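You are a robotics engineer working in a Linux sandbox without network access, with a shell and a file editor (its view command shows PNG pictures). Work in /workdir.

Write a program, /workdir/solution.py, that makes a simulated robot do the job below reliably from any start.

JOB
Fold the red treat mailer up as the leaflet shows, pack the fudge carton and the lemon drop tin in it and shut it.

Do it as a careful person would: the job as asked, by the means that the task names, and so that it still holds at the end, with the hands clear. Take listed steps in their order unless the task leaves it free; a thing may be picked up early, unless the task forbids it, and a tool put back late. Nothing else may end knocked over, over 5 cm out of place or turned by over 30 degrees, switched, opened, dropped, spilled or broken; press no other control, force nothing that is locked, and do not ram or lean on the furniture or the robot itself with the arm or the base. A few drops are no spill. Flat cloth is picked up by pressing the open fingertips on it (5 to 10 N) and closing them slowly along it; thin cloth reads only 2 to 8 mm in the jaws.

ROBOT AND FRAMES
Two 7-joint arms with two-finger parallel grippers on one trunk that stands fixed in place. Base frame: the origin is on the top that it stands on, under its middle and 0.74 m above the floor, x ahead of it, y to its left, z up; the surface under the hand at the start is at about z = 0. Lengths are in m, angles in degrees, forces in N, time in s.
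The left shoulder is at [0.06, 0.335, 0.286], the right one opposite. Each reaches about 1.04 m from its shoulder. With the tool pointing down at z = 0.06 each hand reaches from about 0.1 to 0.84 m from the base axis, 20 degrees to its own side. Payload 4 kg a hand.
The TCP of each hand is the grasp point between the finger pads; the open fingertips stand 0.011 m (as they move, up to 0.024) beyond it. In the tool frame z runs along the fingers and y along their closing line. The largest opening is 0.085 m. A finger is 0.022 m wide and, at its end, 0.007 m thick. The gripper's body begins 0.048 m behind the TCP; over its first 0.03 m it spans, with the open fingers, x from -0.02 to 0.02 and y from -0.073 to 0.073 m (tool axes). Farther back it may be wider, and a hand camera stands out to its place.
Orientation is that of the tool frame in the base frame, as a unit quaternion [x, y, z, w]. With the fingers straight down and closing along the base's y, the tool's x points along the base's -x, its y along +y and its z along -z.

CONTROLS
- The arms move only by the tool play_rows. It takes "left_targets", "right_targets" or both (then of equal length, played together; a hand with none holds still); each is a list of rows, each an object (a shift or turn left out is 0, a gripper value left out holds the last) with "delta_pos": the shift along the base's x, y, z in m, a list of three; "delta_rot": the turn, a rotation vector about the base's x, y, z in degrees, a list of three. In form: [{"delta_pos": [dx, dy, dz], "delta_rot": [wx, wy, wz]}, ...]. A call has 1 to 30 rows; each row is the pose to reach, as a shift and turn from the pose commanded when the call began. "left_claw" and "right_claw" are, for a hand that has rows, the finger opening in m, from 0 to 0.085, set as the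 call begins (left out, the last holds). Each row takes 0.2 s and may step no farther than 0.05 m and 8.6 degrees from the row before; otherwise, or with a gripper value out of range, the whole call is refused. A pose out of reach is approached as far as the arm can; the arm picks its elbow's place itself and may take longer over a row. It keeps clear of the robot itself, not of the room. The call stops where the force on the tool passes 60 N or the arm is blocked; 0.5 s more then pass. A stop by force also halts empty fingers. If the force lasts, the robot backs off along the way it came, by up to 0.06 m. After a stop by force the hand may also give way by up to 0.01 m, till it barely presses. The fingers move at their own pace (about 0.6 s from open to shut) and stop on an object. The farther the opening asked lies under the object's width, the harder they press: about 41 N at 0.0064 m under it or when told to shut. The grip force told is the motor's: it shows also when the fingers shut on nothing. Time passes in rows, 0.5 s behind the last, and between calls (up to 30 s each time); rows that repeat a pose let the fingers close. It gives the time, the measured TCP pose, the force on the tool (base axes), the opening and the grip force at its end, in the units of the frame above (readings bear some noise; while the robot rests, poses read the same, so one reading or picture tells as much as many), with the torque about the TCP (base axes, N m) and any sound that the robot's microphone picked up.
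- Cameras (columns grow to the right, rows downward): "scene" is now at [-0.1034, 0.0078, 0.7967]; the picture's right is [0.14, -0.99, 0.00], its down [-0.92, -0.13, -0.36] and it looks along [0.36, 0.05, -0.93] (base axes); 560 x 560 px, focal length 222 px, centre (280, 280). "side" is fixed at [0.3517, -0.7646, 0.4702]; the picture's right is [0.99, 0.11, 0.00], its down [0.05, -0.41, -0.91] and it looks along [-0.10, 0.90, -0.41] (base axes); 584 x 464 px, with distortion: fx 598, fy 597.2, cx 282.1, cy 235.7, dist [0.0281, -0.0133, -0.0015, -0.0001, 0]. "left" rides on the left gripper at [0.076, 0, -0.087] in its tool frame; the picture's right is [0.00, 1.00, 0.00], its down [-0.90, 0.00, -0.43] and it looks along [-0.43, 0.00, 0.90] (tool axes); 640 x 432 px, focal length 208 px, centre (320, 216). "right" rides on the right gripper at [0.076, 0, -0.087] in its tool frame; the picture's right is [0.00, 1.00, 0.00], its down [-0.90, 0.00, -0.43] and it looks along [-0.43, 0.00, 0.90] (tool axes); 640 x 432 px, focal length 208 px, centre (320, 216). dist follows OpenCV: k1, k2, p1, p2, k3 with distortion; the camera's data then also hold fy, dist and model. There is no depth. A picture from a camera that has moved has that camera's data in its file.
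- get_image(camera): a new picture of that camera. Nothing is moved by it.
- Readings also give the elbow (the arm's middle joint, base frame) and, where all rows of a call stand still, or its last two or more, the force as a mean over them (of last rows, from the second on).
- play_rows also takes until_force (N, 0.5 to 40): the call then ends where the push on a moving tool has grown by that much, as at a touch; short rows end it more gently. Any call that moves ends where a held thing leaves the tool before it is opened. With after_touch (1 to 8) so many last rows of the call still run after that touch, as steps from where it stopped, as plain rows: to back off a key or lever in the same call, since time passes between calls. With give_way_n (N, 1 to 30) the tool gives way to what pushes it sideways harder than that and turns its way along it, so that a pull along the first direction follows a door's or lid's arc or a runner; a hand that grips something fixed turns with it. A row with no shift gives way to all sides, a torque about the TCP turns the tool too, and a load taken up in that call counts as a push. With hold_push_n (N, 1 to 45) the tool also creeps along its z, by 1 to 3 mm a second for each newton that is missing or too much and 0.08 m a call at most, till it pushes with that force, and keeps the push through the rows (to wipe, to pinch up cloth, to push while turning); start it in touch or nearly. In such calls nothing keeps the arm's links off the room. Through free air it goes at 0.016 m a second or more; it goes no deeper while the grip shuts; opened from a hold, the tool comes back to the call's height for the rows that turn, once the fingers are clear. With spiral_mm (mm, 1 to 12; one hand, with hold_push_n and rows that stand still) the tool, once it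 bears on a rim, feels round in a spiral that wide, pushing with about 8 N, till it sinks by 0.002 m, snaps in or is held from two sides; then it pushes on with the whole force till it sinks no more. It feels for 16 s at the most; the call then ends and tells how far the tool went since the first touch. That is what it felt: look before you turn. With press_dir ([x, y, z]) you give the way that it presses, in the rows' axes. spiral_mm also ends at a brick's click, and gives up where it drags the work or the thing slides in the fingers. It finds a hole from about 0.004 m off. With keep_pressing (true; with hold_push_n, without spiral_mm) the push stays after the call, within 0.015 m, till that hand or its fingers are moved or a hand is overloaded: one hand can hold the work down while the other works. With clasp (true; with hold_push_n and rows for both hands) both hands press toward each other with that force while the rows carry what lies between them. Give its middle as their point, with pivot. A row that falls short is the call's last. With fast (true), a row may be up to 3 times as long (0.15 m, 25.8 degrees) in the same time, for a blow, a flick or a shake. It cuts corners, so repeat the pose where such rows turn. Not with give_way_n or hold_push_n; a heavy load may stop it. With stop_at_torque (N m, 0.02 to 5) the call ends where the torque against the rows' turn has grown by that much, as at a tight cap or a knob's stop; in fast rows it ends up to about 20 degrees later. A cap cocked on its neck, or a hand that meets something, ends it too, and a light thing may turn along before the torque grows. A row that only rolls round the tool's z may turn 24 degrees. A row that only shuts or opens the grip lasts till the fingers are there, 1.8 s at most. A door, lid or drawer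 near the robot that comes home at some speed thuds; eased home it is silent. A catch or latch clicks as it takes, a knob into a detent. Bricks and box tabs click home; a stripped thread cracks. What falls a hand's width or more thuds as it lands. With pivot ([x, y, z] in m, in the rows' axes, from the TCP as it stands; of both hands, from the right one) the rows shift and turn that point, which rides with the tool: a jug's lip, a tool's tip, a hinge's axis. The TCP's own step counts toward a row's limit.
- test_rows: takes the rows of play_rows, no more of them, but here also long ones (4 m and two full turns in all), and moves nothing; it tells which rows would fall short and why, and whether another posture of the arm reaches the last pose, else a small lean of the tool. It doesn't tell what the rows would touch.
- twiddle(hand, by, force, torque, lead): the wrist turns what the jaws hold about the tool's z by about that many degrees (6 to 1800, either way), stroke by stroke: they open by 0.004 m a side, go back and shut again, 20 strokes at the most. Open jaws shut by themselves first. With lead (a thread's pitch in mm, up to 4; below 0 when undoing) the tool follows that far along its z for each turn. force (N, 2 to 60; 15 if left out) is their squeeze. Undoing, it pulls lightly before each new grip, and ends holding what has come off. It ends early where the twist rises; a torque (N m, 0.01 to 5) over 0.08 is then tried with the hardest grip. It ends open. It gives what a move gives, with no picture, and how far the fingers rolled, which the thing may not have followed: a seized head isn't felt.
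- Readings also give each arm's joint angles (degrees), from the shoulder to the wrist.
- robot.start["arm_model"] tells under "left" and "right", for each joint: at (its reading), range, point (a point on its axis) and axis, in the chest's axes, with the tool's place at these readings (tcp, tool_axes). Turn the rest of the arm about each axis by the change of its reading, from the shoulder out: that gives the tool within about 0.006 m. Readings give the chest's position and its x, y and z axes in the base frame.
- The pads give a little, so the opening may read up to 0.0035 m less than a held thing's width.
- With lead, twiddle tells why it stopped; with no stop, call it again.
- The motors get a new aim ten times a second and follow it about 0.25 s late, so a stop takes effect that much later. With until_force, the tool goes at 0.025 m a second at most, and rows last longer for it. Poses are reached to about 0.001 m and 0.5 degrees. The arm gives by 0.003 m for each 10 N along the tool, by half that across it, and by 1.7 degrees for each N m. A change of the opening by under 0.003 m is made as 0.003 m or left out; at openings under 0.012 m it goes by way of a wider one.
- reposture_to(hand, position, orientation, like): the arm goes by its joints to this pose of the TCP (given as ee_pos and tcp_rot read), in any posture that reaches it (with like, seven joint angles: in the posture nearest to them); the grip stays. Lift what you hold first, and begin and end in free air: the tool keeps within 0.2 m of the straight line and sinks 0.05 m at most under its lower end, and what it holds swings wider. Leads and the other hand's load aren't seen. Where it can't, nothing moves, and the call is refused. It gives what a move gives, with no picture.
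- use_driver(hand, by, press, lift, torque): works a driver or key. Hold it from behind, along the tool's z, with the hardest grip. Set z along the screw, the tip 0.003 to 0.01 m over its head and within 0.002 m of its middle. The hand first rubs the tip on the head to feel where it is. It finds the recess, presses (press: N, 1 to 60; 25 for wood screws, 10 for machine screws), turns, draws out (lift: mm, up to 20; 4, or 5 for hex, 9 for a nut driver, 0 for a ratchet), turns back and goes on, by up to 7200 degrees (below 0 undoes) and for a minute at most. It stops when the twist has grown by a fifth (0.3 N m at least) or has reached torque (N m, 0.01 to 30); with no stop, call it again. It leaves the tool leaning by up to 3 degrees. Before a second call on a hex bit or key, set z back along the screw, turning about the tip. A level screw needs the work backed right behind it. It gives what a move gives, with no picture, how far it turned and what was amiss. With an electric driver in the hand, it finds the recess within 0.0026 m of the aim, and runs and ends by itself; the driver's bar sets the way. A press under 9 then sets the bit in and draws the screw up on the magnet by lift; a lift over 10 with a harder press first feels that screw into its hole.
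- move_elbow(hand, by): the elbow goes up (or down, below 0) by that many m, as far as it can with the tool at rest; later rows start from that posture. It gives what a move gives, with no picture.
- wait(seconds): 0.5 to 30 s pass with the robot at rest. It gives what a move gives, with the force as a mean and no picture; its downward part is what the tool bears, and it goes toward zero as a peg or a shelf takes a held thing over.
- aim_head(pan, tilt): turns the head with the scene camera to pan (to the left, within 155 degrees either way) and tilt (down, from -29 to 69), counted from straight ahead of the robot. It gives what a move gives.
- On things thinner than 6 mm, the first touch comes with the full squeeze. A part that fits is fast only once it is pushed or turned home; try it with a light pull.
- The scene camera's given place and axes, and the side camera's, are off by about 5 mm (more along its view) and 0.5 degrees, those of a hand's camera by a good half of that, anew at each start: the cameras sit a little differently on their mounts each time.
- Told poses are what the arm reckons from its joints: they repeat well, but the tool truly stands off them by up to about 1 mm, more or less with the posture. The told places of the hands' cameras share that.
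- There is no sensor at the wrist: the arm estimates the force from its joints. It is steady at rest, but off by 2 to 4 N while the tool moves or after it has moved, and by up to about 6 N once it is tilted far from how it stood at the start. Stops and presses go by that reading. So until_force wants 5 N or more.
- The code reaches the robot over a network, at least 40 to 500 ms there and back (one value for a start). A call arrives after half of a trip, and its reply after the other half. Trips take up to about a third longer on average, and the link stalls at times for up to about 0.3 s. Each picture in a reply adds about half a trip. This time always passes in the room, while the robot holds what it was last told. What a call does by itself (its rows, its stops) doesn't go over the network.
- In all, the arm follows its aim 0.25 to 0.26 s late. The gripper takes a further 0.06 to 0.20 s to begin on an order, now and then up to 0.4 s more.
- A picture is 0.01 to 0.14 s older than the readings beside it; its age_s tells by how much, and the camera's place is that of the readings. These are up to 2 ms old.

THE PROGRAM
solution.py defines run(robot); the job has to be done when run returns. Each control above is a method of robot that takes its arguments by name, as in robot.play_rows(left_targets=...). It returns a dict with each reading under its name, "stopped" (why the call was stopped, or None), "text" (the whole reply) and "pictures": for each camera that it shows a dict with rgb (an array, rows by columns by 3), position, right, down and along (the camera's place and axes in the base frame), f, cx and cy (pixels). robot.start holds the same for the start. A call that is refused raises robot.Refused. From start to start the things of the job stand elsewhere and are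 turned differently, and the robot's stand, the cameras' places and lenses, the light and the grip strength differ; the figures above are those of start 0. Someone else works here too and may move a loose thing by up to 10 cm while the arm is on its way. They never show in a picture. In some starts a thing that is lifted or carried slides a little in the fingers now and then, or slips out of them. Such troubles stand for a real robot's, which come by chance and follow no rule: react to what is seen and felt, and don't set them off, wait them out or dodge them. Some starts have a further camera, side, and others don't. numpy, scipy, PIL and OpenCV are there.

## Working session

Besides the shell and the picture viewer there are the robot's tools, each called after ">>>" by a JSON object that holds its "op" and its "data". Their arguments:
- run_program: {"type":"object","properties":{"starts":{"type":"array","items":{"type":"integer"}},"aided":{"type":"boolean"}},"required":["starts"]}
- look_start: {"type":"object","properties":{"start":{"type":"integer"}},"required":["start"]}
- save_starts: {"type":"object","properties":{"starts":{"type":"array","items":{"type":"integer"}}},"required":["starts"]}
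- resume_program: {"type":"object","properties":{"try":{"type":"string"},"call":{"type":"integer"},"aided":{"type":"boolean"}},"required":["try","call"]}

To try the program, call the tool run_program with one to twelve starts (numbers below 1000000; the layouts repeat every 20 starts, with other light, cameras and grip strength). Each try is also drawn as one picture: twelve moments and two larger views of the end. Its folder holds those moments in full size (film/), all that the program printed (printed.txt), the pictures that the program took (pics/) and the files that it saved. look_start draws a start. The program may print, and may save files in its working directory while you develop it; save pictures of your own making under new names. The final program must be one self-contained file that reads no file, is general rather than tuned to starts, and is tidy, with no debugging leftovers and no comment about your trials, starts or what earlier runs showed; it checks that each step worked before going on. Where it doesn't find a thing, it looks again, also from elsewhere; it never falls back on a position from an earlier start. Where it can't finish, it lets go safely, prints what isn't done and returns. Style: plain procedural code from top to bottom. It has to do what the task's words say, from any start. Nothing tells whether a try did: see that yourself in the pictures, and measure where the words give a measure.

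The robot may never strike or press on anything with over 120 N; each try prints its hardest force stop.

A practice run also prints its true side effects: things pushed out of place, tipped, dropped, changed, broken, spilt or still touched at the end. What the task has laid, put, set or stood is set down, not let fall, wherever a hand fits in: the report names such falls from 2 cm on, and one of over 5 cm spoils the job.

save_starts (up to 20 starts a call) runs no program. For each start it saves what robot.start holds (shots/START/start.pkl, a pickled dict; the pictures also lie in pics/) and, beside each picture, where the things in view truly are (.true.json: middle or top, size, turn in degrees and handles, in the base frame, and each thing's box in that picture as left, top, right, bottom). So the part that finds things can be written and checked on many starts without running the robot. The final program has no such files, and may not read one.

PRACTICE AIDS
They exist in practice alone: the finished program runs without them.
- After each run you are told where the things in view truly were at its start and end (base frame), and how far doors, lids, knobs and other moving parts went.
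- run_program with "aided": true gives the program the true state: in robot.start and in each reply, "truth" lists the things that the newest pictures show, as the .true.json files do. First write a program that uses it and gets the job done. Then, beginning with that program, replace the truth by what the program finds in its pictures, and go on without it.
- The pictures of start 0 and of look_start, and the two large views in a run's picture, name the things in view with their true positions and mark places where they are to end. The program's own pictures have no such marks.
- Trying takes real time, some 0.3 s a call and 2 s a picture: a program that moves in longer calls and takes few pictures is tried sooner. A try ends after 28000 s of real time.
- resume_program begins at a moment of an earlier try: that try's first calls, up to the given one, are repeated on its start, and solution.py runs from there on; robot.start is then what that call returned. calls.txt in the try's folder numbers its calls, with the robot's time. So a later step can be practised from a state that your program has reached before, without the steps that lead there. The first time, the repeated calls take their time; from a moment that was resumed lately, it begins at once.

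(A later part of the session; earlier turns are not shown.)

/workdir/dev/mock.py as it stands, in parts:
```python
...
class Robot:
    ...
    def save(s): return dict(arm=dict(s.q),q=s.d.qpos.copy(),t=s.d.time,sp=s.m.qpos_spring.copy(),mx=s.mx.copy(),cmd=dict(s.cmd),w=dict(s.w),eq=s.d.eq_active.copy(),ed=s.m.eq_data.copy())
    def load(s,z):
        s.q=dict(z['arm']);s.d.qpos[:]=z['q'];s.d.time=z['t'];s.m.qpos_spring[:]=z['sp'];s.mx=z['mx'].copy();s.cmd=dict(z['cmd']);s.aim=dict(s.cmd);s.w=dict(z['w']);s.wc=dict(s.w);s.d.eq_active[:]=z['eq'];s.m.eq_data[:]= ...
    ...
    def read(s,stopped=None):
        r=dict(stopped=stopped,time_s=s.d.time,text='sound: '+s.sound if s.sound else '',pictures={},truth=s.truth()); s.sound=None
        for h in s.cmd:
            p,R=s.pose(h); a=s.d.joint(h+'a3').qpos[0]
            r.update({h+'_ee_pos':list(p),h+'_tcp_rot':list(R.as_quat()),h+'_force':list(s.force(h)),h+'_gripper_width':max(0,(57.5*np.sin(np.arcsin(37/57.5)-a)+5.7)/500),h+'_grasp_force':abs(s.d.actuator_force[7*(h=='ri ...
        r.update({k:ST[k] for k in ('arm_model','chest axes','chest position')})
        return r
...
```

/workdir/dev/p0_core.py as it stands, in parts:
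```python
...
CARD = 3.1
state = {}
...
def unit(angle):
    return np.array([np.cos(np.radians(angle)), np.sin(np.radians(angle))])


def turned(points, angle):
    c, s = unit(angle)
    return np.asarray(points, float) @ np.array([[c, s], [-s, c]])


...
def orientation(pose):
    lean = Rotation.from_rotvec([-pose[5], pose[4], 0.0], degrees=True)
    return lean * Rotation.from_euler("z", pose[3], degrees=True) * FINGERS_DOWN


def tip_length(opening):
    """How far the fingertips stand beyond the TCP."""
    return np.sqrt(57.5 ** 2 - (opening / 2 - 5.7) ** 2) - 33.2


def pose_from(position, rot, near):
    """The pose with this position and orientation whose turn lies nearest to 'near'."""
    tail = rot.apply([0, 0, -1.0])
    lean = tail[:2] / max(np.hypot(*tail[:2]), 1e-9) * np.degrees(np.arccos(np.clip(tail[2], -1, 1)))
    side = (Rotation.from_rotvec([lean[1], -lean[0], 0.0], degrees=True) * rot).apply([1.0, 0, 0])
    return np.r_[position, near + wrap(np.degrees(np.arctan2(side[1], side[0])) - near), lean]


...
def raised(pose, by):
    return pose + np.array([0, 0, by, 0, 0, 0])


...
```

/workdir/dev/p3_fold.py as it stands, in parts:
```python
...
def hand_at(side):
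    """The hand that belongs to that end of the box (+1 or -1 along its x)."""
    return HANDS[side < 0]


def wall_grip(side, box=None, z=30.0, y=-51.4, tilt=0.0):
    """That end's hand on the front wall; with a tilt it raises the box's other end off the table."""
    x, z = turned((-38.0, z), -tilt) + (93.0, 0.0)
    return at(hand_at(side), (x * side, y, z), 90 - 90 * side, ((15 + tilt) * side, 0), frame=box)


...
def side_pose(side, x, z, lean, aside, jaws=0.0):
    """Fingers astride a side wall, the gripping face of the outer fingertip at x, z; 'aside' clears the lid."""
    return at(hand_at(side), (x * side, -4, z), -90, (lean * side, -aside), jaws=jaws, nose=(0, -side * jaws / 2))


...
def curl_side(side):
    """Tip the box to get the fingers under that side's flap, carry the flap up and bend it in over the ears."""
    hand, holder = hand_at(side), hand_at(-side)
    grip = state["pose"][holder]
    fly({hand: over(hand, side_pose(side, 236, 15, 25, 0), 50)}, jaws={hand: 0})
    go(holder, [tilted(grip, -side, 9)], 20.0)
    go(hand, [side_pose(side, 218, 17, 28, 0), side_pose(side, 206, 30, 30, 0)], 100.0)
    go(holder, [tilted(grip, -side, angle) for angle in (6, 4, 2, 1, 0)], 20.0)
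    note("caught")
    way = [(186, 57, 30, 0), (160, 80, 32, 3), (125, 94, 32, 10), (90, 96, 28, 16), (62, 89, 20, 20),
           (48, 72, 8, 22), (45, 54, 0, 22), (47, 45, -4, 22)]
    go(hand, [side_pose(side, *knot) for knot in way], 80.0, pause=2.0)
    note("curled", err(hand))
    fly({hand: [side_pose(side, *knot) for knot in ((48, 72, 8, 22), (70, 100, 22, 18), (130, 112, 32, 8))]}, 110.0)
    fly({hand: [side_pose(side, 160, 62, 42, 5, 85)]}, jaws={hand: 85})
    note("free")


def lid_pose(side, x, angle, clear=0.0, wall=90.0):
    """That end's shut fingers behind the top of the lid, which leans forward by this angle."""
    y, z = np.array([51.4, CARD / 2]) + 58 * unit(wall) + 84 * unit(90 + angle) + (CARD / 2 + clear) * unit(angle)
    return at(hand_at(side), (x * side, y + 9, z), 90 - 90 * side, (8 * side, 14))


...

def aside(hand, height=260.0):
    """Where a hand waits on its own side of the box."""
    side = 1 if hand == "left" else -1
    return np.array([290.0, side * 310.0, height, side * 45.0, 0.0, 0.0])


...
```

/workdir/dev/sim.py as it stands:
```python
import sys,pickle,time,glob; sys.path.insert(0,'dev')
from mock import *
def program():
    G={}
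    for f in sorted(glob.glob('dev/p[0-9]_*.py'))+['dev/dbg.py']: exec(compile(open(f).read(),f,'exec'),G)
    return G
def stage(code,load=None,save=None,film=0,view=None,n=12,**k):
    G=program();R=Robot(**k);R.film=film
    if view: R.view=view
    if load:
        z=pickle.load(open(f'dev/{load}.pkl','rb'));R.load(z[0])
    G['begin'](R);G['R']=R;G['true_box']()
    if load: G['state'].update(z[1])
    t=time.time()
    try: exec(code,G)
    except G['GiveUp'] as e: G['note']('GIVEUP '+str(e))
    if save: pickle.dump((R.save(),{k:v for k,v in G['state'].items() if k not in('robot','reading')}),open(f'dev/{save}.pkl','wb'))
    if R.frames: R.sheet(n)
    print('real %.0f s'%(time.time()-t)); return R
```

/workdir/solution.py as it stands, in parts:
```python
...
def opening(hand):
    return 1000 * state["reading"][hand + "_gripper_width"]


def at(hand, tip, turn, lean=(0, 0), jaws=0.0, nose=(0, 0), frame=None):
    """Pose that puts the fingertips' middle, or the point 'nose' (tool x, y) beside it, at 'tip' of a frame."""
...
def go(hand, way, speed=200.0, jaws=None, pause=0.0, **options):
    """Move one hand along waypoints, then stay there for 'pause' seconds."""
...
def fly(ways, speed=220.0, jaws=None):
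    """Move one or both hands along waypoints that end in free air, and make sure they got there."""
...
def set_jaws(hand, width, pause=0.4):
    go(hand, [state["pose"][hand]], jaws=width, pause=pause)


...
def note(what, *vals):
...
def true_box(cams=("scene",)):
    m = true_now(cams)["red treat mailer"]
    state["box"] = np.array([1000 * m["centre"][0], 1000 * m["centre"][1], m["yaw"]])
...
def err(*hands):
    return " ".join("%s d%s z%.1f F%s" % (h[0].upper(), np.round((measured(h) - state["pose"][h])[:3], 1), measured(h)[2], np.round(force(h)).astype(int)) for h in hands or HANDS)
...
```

View /workdir/v.png

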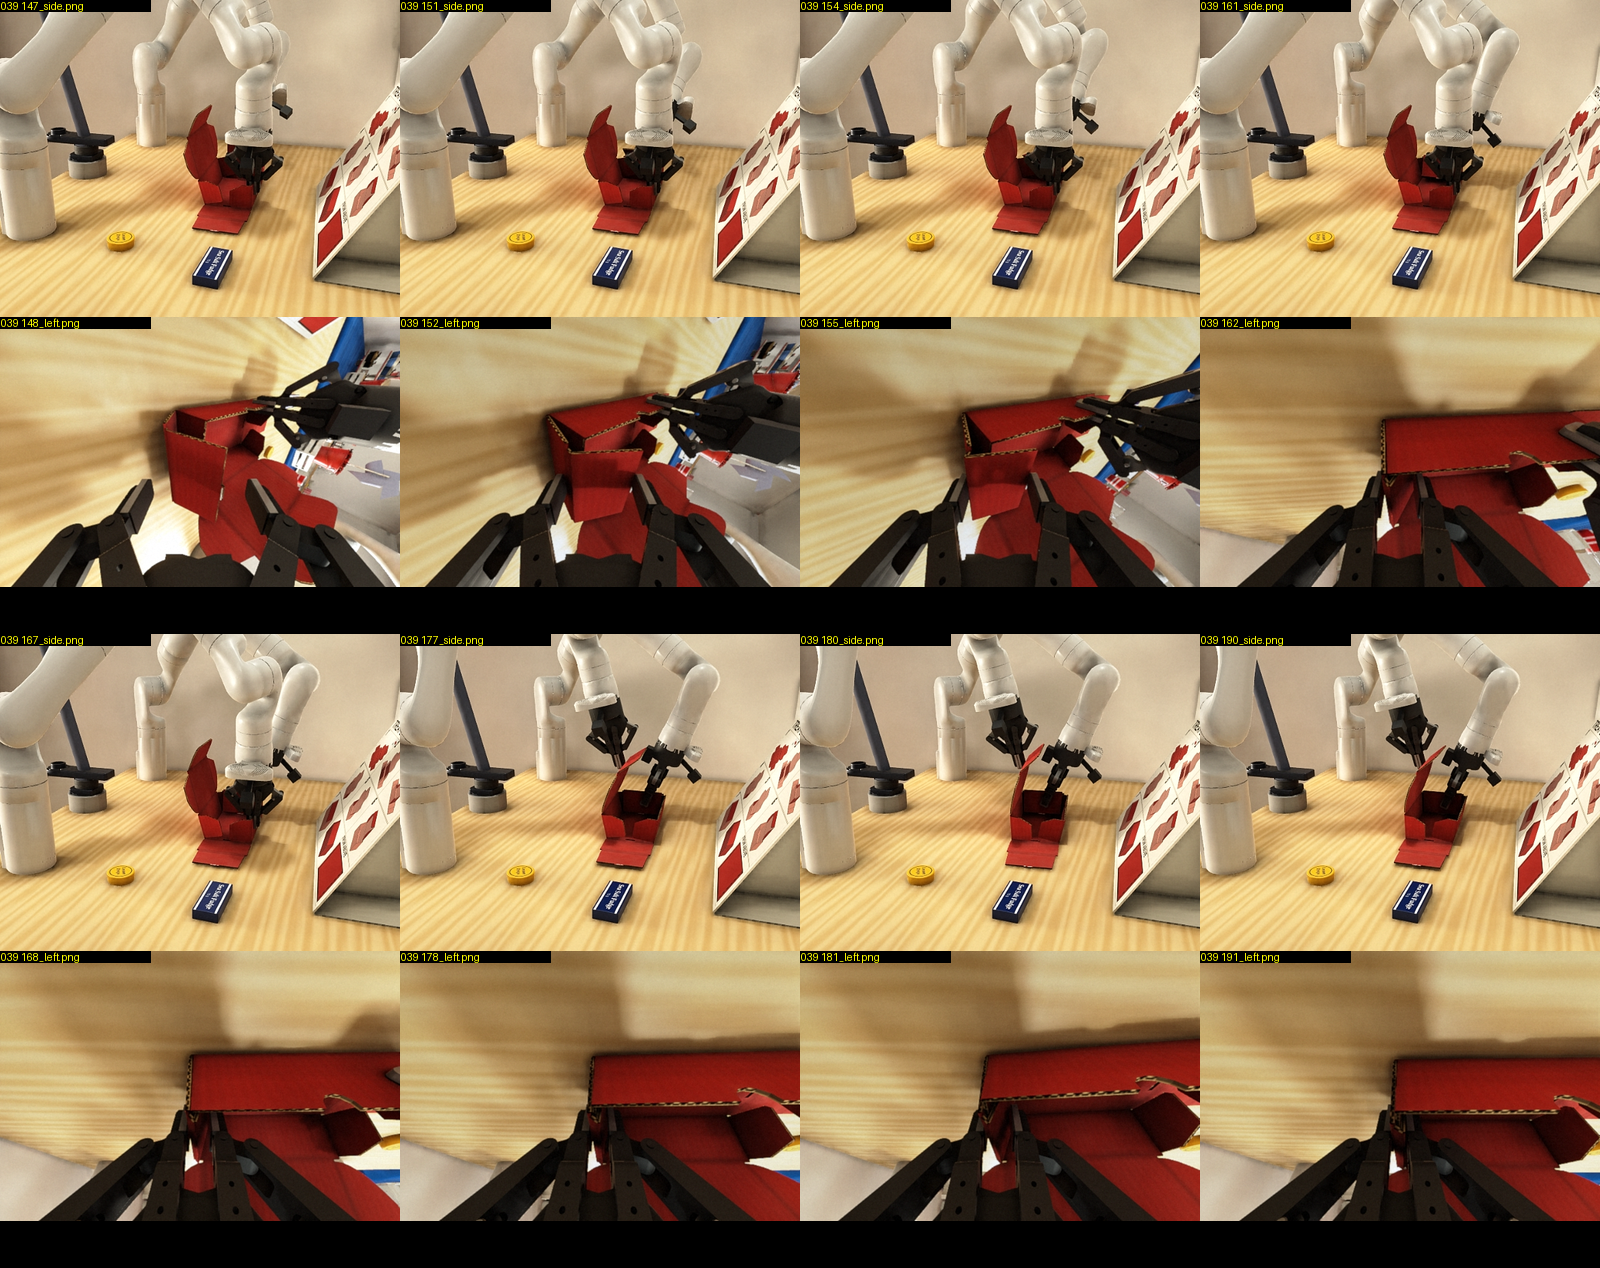

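```bash
cd /workdir && P=runs/039_start13/pics; python3 - <<'E'
from PIL import Image
P='runs/039_start13/pics/'
a=Image.open(P+'148_left.png').crop((240,120,440,340)).resize((800,880),Image.LANCZOS)
b=Image.open(P+'143_left.png').resize((800,540),Image.LANCZOS)
c=Image.open(P+'191_left.png').crop((260,150,460,235+0)).resize((800,340),Image.LANCZOS)
o=Image.new('RGB',(1600,880));o.paste(a,(0,0));o.paste(b,(800,0));o.paste(c,(800,540));o.save('v.png')
E
python3 - <<'E'
import json
t=json.load(open('/workdir/shots/0/pics/000_left.true.json'))
for x in t['things']:
    if 'inner' in x['name'] or 'top' in x['name'] or 'right back ear' in x['name']: print(x)
print(t['things'][0])
E
```

```text
{'name': 'red treat mailer right back ear', 'centre': [0.433, 0.133, 0.002], 'handles': [[0.447, 0.122, 0.002]], 'moves': 'turns', 'axis': [-0.47, -0.89, 0.0], 'pivot': [0.414, 0.145, 0.002], 'now': 0.0, 'shut_open': [90.0, 0.0], 'box': [296, 142, 329, 172]}
{'name': 'red treat mailer right wall top', 'centre': [0.434, 0.043, 0.002], 'moves': 'turns', 'axis': [-0.47, -0.89, 0.0], 'pivot': [0.431, 0.045, 0.002], 'now': -0.0, 'shut_open': [90.0, 0.0], 'box': [243, 145, 290, 171]}
{'name': 'red treat mailer right inner wall', 'centre': [0.462, 0.029, 0.002], 'handles': [[0.48, 0.019, 0.002]], 'moves': 'turns', 'axis': [-0.47, -0.89, 0.0], 'pivot': [0.437, 0.042, 0.002], 'now': -0.0, 'shut_open': [90.0, 0.0], 'box': [236, 148, 288, 193]}
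{'name': 'red treat mailer', 'centre': [0.297, 0.115, 0.002], 'size': [0.186, 0.103, 0.003], 'yaw': -28.0, 'tilt': 0, 'foot_top_z': [0.0, 0.003], 'box': [253, 0, 356, 142]}
```

View /workdir/v.png

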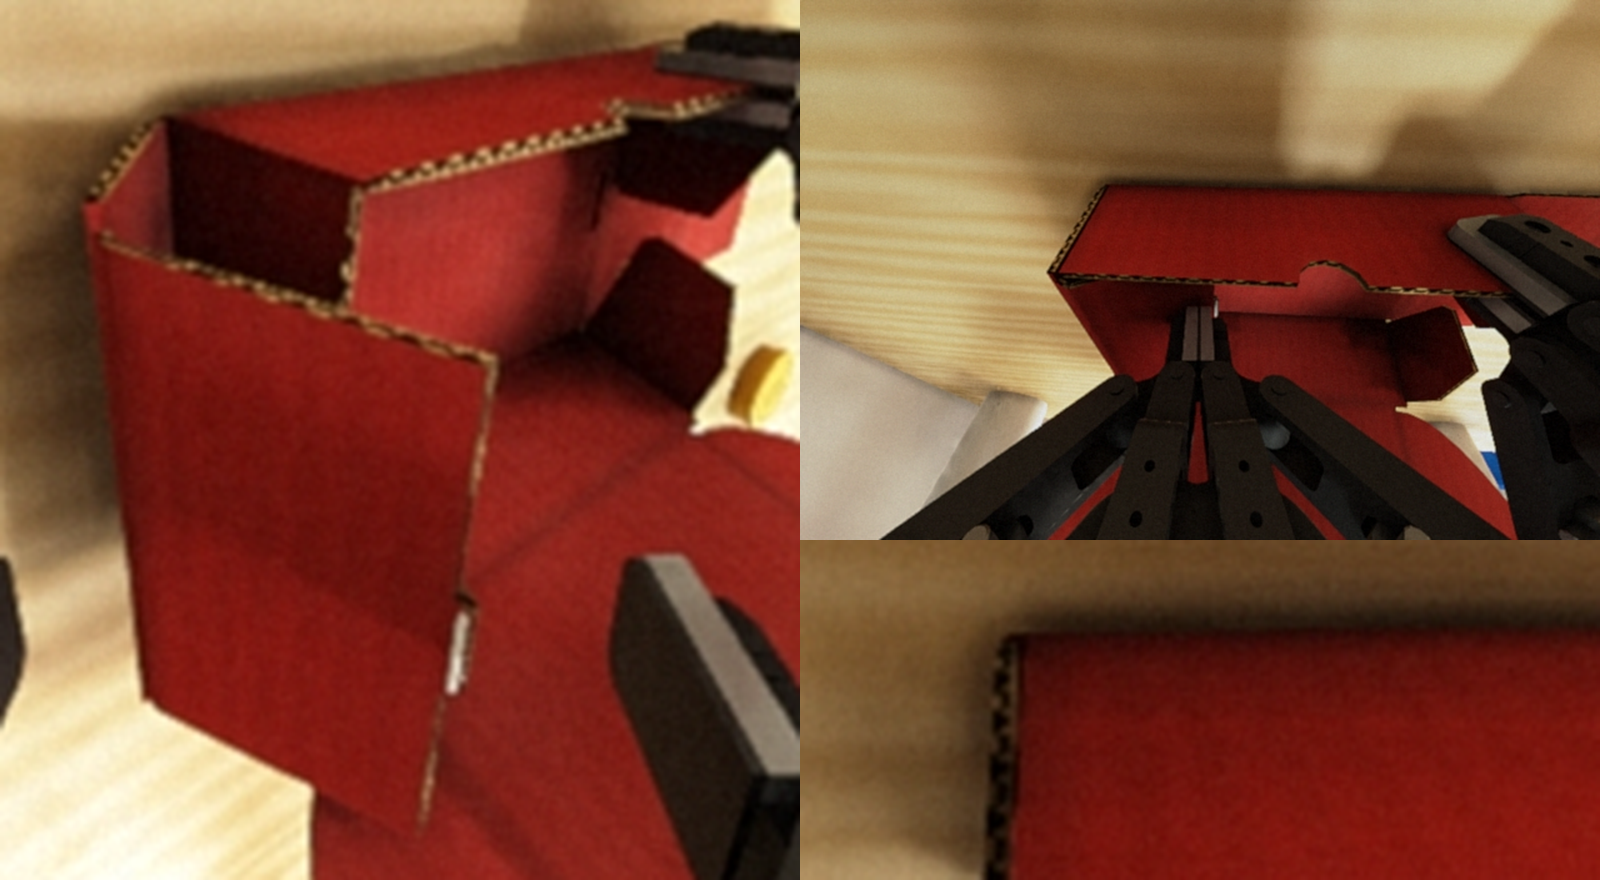

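```bash
cd /workdir && sed -n '/^def run/,$p' runs/027_start13/solution.py; python3 - <<'E'
s=open('dev/p3_fold.py').read()
a=s.index('def lid_pose'); b=s.index('def aside')
s=s[:a]+'''def nudge_back_wall(side):
    """Push the back wall past upright by its wing and ease it back, which leaves it as upright as its crease allows."""
    hand = hand_at(side)

    def pose(x, y, z=120.0):
        return at(hand, (x * side, y, z), -90, (10 * side, 0))
    fly({hand: [pose(172, 10), pose(165, 112), pose(106, 112)]})
    go(hand, [pose(106, 42)], 80.0, pause=0.4)
    note("nudging")
    go(hand, [pose(106, 85)], 25.0)
    note("nudged")
    fly({hand: [pose(165, 95), pose(175, 0)]})


def roll_side(side):
    """Roll the inner wall over the ears and pinch it to the outer wall until its tab clicks."""
    hand = hand_at(side)
    fly({hand: [side_pose(side, 175, 70, 42, 5, 85), side_pose(side, 160, 36, 45, 5, 85)]}, jaws={hand: 85})
    go(hand, [side_pose(side, *knot, 85) for knot in ((135, 31, 45, 6), (118, 34, 45, 8))], 80.0)
    note("upright", err(hand))
    jaws = 85
    for *knot, narrower in ((96, 38, 45, 10, 62), (95.5, 36, 36, 14, 47), (95.5, 33, 22, 18, 36), (95.5, 30, 10, 21, 25),
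                            (95, 26, 2, 22, 16), (95, 24, 0, 22, 9)):
        go(hand, [side_pose(side, *knot, narrower)], 40.0, jaws=jaws)
        note("roll", opening(hand), err(hand))
        jaws = narrower
    set_jaws(hand, jaws)
    note("roll", opening(hand), err(hand))


'''+s[b:]
s=s.replace("(48, 72, 8, 22), (45, 54, 0, 22), (47, 45, -4, 22)]","(48, 72, 8, 22), (45, 54, 0, 22), (48, 42, -4, 22), (54, 31, -6, 22), (60, 24, -6, 22)]")
s=s.replace("""80.0, pause=2.0)
    note("curled", err(hand))
    fly({hand: [side_pose(side, *knot) for knot in ((48, 72, 8, 22), (70, 100, 22, 18), (130, 112, 32, 8))]}, 110.0)
    fly({hand: [side_pose(side, 160, 62, 42, 5, 85)]}, jaws={hand: 85})
""","""80.0, pause=4.0)
    note("curled", err(hand))
    fly({hand: [side_pose(side, *knot) for knot in ((47, 45, -4, 22), (50, 75, 8, 22), (75, 100, 18, 18), (130, 118, 18, 10))]}, 110.0)
""")
open('dev/p3_fold.py','w').write(s)
E
cat > t.py <<'E'
import sys; sys.path.insert(0,'dev')
from sim import *
stage('''
ONLY[0]="^(bw|fw|lid|r|lbe)";R.latch=False;ELB[0]=1;true_box()
curl_side(1);nudge_back_wall(1);roll_side(1)
''',load='ears',film=2,view=(-90,0,1.3,(70,0,0)),n=24)
E
python3 t.py | cut -c1-300 
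```

```text
def run(robot):
    begin(robot)
    try:
        for k in ("swung","back wall","slid","rolled","pinched","pushed","side"): LOOK[k]=("side",)
        state["box"]=np.array([290.,-101,-1]); hinge=np.array([60.0,51.4])
        way = [behind_flap("left", hinge, 90, 58, a, 11, np.interp(a, [80, 137], [54, 35]), 90) for a in np.linspace(45, 146, 12)]
        go("left", way, 70.0, pause=1.0);note("swung",err("left"));go("left", way[-1:], 70.0, pause=11.0);note("swung",err("left"))
        fly({"left": way[-3:3:-2] + [flap_pose("left", hinge, 90, (120, 70), 45, 90)]}, 120.0);note("back wall")
        true_box(("side",));fly({"left": [raised(state["pose"]["left"], 30), np.array([380.0, 230.0, 230.0, 45.0, 0.0, 0.0])]})
        grip_front_wall(1);slide_box(1,SIDES_POSE+(0,-30,0));fold_ears(-1)
        grip_front_wall(-1);slide_box(-1,SIDES_POSE+(0,30,0));fold_ears(1);roll_side(1)
    except GiveUp as e:
        LOOK['GIVEUP']=('side','scene'); note('GIVEUP', str(e))
 211 caught  | off -0.3 0.4 0.3 tilt 0 bw=82 fw=90 lbe=80 lid=3 rbe=81 rfe=94 riw=7 rlw=14 row=16 rwt=8 || Lbka~riw:1 E l108..205 q6>56 r75..111 q6>56
 220 curled L d[ 0.1 -0.3  0.6] z46.7 F[ 0 -1  2] | off -0.1 0.3 0.2 tilt 0 bw=81 fw=90 lbe=80 lid=3 rbe=89 rfe=92 riw=73 rlw=14 row=88 rwt=82 || Lbka~riw:1 Lpada~riw:2 Lpadb~riw:2 Lbkb~riw:3 E l22..202 q6>59
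 223 free  | off -0.1 0.2 0.1 tilt 0 bw=82 fw=90 lbe=80 lid=3 rbe=81 rfe=92 riw=41 rlw=14 row=50 rwt=47 || Lbkb~riw:2 Lpadb~riw:2 E l25..147 q6>67
 227 nudging  | off 0.1 -1.1 -0.6 tilt 2 bw=84 fw=92 lbe=80 lid=23 rbe=81 rfe=92 riw=43 rlw=11 row=46 rwt=49 || Lpada~rlw:4 Rcyl~tf:1 E l140..207 q6>41
 230 nudged  | off 0.1 0.2 0.0 tilt 0 bw=81 fw=90 lbe=80 lid=7 rbe=81 rfe=92 riw=41 rlw=16 row=47 rwt=47 || Lpada~rlw:3 E l142..159 q6>46
 235 upright L d[0.  0.1 0. ] z71.7 F[0 1 0] | off -0.2 0.2 0.1 tilt 0 bw=80 fw=90 lbe=80 lid=7 rbe=81 rfe=92 riw=41 rlw=16 row=55 rwt=46 || Lpadb~row:1 E l154..220 q6>43
 236 roll 84.9 L d[0.  0.4 0.2] z72.8 F[0 2 0] | off -0.4 0.2 0.1 tilt 0 bw=79 fw=90 lbe=80 lid=7 rbe=84 rfe=92 riw=41 rlw=16 row=66 rwt=46 || Lpadb~row:1 E l189..191 q6>69
 238 roll 61.9 L d[0.  0.3 0.2] z66.7 F[0 1 1] | off -0.5 0.2 0.2 tilt 0 bw=79 fw=90 lbe=80 lid=6 rbe=86 rfe=92 riw=47 rlw=16 row=75 rwt=54 || Lpadb~row:3 Lpada~riw:1 E l163..176 q6>68
 239 roll 46.9 L d[0.1 0.1 0.4] z60.3 F[0 0 1] | off -0.6 0.4 0.3 tilt 0 bw=79 fw=90 lbe=80 lid=6 rbe=88 rfe=92 riw=59 rlw=16 row=84 rwt=64 || Lpadb~row:4 Lpada~riw:2 E l119..141 q6>68
 240 roll 36.0 L d[ 0.1 -0.1  0.6] z54.6 F[ 0 -1  2] | off -0.7 0.6 0.4 tilt 0 bw=80 fw=90 lbe=80 lid=5 rbe=89 rfe=92 riw=70 rlw=16 row=88 rwt=76 || Lpada~riw:4 Lpadb~row:6 E l82..100 q6>71
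 241 roll 25.0 L d[ 0.1 -0.4  0.6] z49.3 F[ 0 -2  2] | off -0.5 0.9 0.4 tilt 0 bw=81 fw=90 lbe=80 lid=5 rbe=89 rfe=91 riw=81 rlw=16 row=89 rwt=83 || Lpada~riw:3 Lpadb~row:4 E l58..58 q6>77
 242 roll 16.1 L d[ 0.1 -0.5  0.7] z47.2 F[ 0 -2  3] | off -0.5 0.8 0.4 tilt 0 bw=81 fw=90 lbe=80 lid=5 rbe=89 rfe=90 riw=90 rlw=16 row=89 rwt=87 || Lpada~riw:3 Lpadb~row:3 E l52..52 q6>78
 243 roll 10.3 L d[ 0.2 -0.1  0.5] z47.0 F[ 1 -1  2] | off -0.5 0.8 0.4 tilt 0 bw=83 fw=90 lbe=80 lid=5 rbe=89 rfe=90 riw=92 rlw=16 row=89 rwt=89 || Lpada~riw:12 Lpadb~row:6 E l52..52 q6>78
real 6 s
```

View /workdir/v.png

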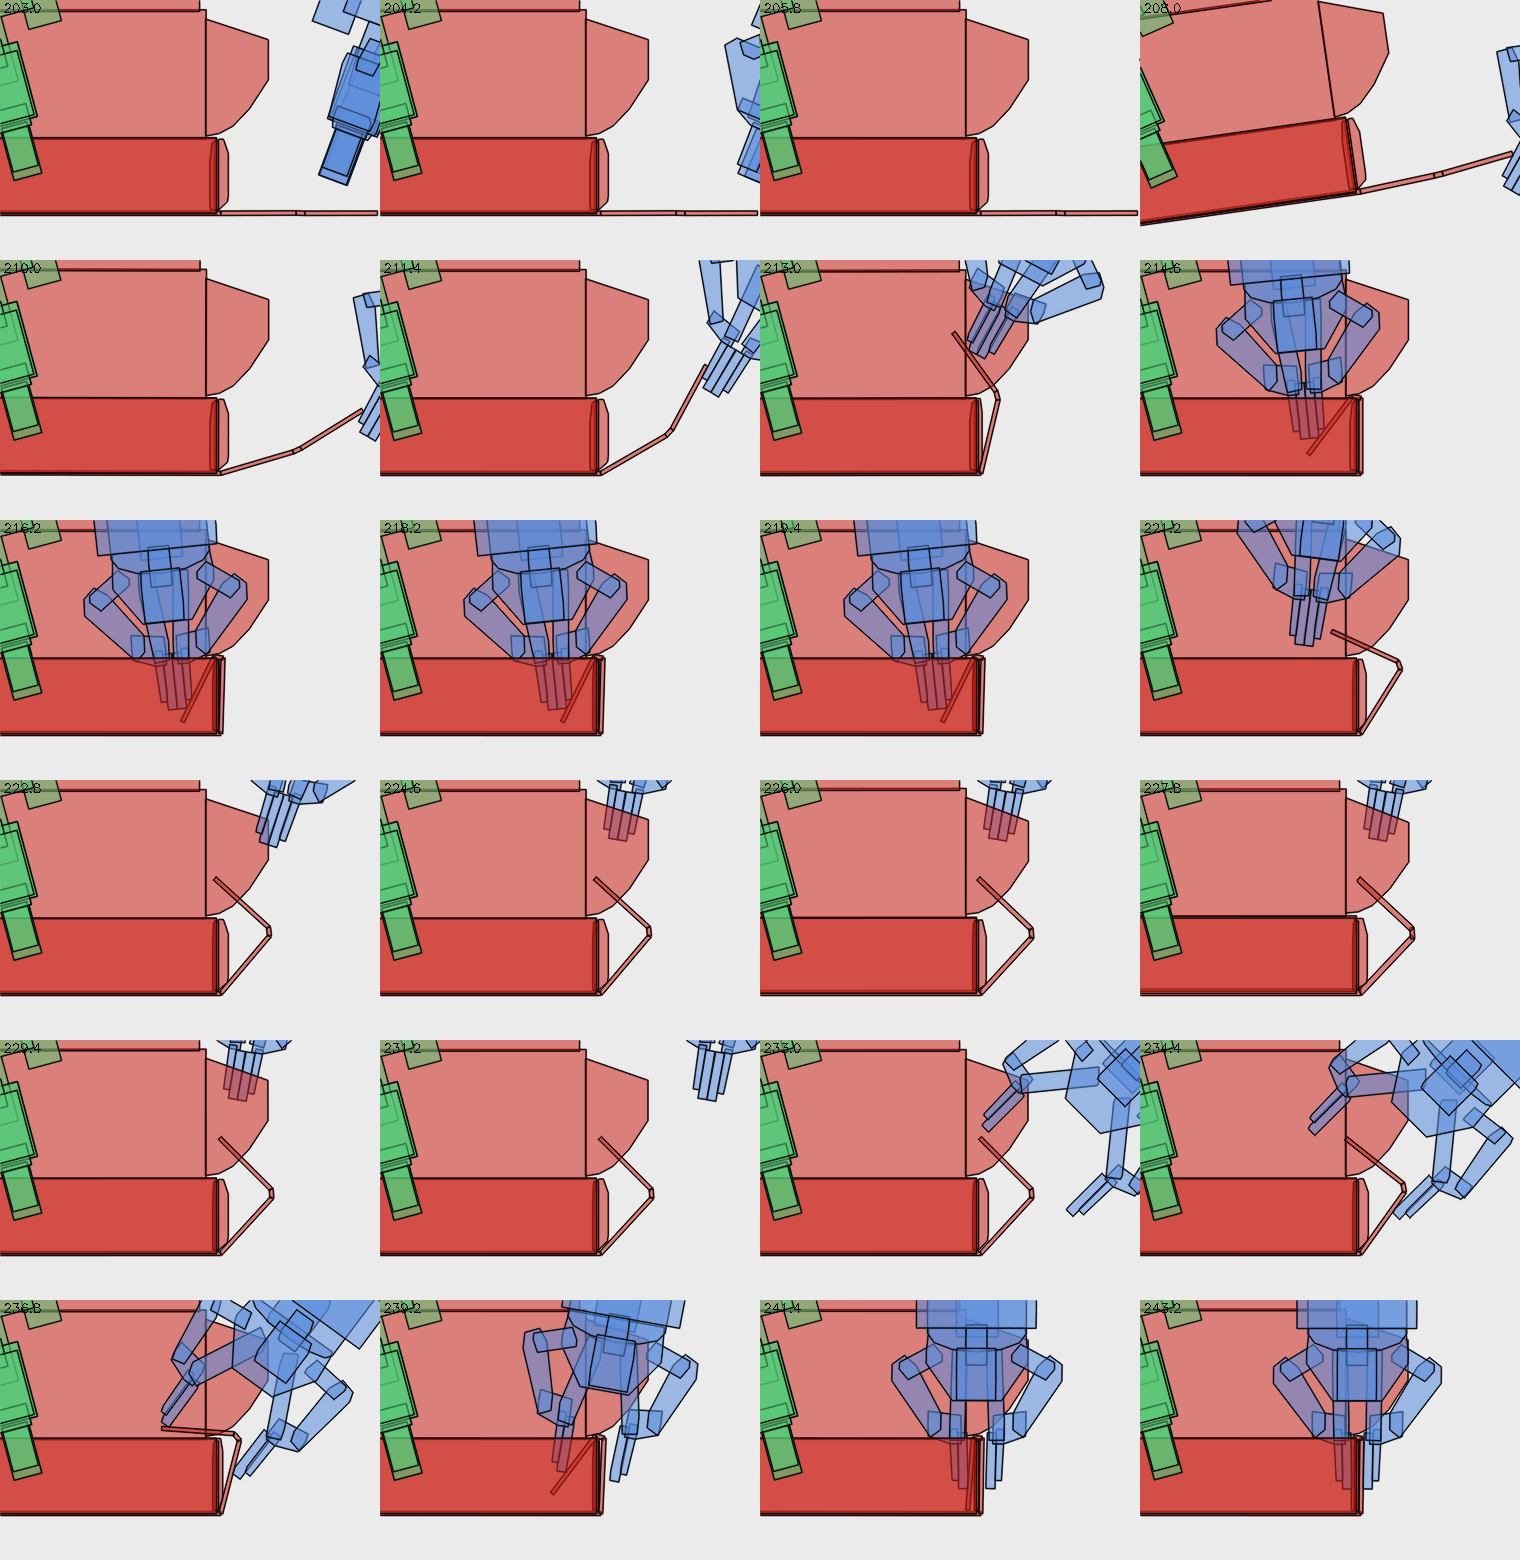

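```bash
cd /workdir
python3 - <<'E'
s=open('dev/p3_fold.py').read()
a=s.index('def nudge_back_wall'); b=s.index('def roll_side')
s=s[:a]+'''def lid_grip(side, wall, lid, back=0.0, jaws=3.0):
    """That end's hand on the lid's upper corner, with back wall and lid standing at these angles to the table."""
    hand, (x, y, yaw) = hand_at(side), state["box"]
    tip = np.r_[side * (68 + back * unit(42)[1]),
                (51.4, CARD / 2) + 58 * unit(wall) + (68 + back * unit(42)[0]) * unit(lid)]
    upright = at(hand, tip, 90 - 90 * side, (42 * side, 0))
    rot = Rotation.from_rotvec(np.r_[unit(yaw), 0.0] * (lid - 90), degrees=True) * orientation(upright)
    tip = np.r_[turned(tip[:2], yaw) + (x, y), tip[2]]
    return pose_from(tip - rot.apply([0, 0, tip_length(jaws)]), rot, upright[3])


def hold_lid(side):
    """Change over from the front wall to the lid, and by it stand the back wall upright and bear down on the box."""
    hand = hand_at(side)
    set_jaws(hand, 8)
    set_jaws(hand, 50, 0.2)
    fly({hand: [wall_grip(side, z=85), at(hand, (165 * side, 10, 175), 90 - 90 * side, (30 * side, 0)),
                lid_grip(side, 78, 78, 75)]})
    go(hand, [lid_grip(side, 78, 78)], 100.0)
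    set_jaws(hand, 0, 0.6)
    note("lid gripped", opening(hand), err(hand))
    go(hand, [raised(lid_grip(side, 80, 82), -2), raised(lid_grip(side, 90, 100), -3)], 30.0)
    note("righted", err(hand))


'''+s[b:]
s=s.replace("((96, 38, 45, 10, 62), (95.5, 36, 36, 14, 47)","((98, 38, 45, 10, 56), (95.5, 36, 36, 14, 45)")
s=s.replace("(95.5, 33, 22, 18, 36)","(95.5, 33, 22, 18, 34)").replace("(95.5, 30, 10, 21, 25)","(95.5, 30, 10, 21, 24)")
open('dev/p3_fold.py','w').write(s)
E
cat > t.py <<'E'
import sys; sys.path.insert(0,'dev')
from sim import *
stage('''
ONLY[0]="^(bw|fw|lid|r|lbe|llw)";R.latch=False;ELB[0]=1;true_box()
curl_side(1);R.frames.clear();hold_lid(-1);roll_side(1)
''',load='ears',film=2,view=(-50,15,0.9,(0,0,10)),n=12)
E
python3 t.py | cut -c1-300 
```

```text
 211 caught  | off -0.3 0.4 0.3 tilt 0 bw=82 fw=90 lbe=80 lid=3 llw=14 rbe=81 rfe=94 riw=7 rlw=14 row=16 rwt=8 || Lbka~riw:1 E l108..205 q6>56 r75..111 q6>56
 220 curled L d[ 0.1 -0.3  0.6] z46.7 F[ 0 -1  2] | off -0.1 0.3 0.2 tilt 0 bw=81 fw=90 lbe=80 lid=3 llw=14 rbe=89 rfe=92 riw=73 rlw=14 row=88 rwt=82 || Lbka~riw:1 Lpada~riw:2 Lpadb~riw:2 Lbkb~riw:3 E l22..202 q6>59
 223 free  | off -0.1 0.2 0.1 tilt 0 bw=82 fw=90 lbe=80 lid=3 llw=14 rbe=81 rfe=92 riw=41 rlw=14 row=50 rwt=47 || Lbkb~riw:2 Lpadb~riw:2 E l25..147 q6>67
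 231 lid gripped 2.5 R d[ 0. -0. -0.] z142.3 F[0 0 0] | off 0.2 -2.7 -0.3 tilt 2 bw=78 fw=84 lbe=80 lid=3 rbe=81 rfe=92 riw=41 rlw=14 row=50 rwt=47 || Rwrist~WIDE:17 Rwrist~HOLE:26 Rq4~LIMIT:7 Rpadb~llw:5 Rpada~llw:6 E r75..272 q6>56
 234 righted R d[-0.1 -1.1  1.9] z143.1 F[-1 -3  7] | off 1.4 -2.9 -0.2 tilt 0 bw=87 fw=84 lbe=80 lid=13 rbe=85 rfe=92 riw=41 rlw=7 row=48 rwt=46 || Rwrist~HOLE:14 Rpada~llw:6 Rpadb~llw:4 Rq4~LIMIT:5 E r183..200 q6>65
 237 upright L d[0.1 0.3 0.1] z71.7 F[0 1 0] | off 2.3 -3.2 -0.2 tilt 0 bw=87 fw=84 lbe=80 lid=14 rbe=86 rfe=92 riw=41 rlw=9 row=58 rwt=45 || Rpada~llw:5 Rpadb~llw:4 Lpadb~row:2 E l171..218 q6>65
 238 roll 84.9 L d[-0.   0.4  0.2] z71.6 F[0 2 0] | off 2.4 -3.2 -0.2 tilt 0 bw=87 fw=84 lbe=80 lid=14 rbe=86 rfe=92 riw=40 rlw=9 row=62 rwt=45 || Rpada~llw:5 Rpadb~llw:4 Lpadb~row:2 E l190..190 q6>70
 239 roll 59.8 L d[0.7 3.  1.3] z67.5 F[ 2 12  3] | off -1.2 -2.7 -0.4 tilt 1 bw=88 fw=84 lbe=80 lid=12 rbe=88 rfe=92 riw=77 rlw=12 row=68 rwt=29 || Rpada~llw:7 Rpadb~llw:4 Lpadb~row:38 Lpada~riw:28 E l162..176 q6>69
 241 roll 51.1 L d[1.3 1.5 3.3] z62.9 F[ 4  5 11] | off 0.2 -2.9 0.4 tilt 0 bw=87 fw=85 lbe=80 lid=14 rbe=88 rfe=103 riw=104 rlw=14 row=71 rwt=16 || Rpada~llw:6 Rpadb~llw:5 Lpadb~row:45 Lpada~riw:30 E l118..140 q6>68
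 242 roll 48.4 L d[ 0.9 -2.2  6.1] z60.2 F[  1 -12  22] | off 4.1 -1.6 0.6 tilt 0 bw=87 fw=87 lbe=80 lid=13 rbe=88 rfe=119 riw=112 rlw=14 row=79 rwt=12 || Rpada~llw:5 Rpadb~llw:5 Lpadb~row:33 Lpada~riw:43 Lpadb~rwt:4 E l81..99 q6>71
 243 roll 41.7 L d[ 0.2 -1.1  0.8] z49.6 F[ 1 -6  3] | off 5.3 -0.3 1.0 tilt 0 bw=88 fw=92 lbe=80 lid=13 rbe=89 rfe=93 riw=128 rlw=18 row=83 rwt=12 || Rpada~llw:5 Rpadb~llw:5 Lpadb~row:24 Lpadb~rwt:6 Lpada~riw:48 Lback~tf:9 Lb~CURL:13 E l57..57 q6>77
 244 roll 17.6 L d[ 1.2  2.6 -1.2] z45.4 F[ 7 13 -5] | off 4.3 -2.9 1.0 tilt 2 bw=84 fw=91 lbe=80 lid=19 rbe=89 rfe=90 riw=97 rlw=61 row=89 rwt=77 || Lb~CURL:32 Lback~tf:10 Rpada~llw:5 Rpadb~llw:5 Lpadb~row:25 Lpada~riw:45 E l51..51 q6>78
 245 roll 11.7 L d[ 0.6  1.8 -1. ] z45.5 F[ 3  9 -4] | off 1.7 -2.9 -0.3 tilt 6 bw=91 fw=87 lbe=80 lid=16 rbe=90 rfe=90 riw=101 rlw=25 row=90 rwt=80 || Lb~CURL:31 Rpada~llw:7 Rpadb~llw:4 Lpadb~row:18 Lpada~riw:9 E l51..51 q6>78
real 6 s
```

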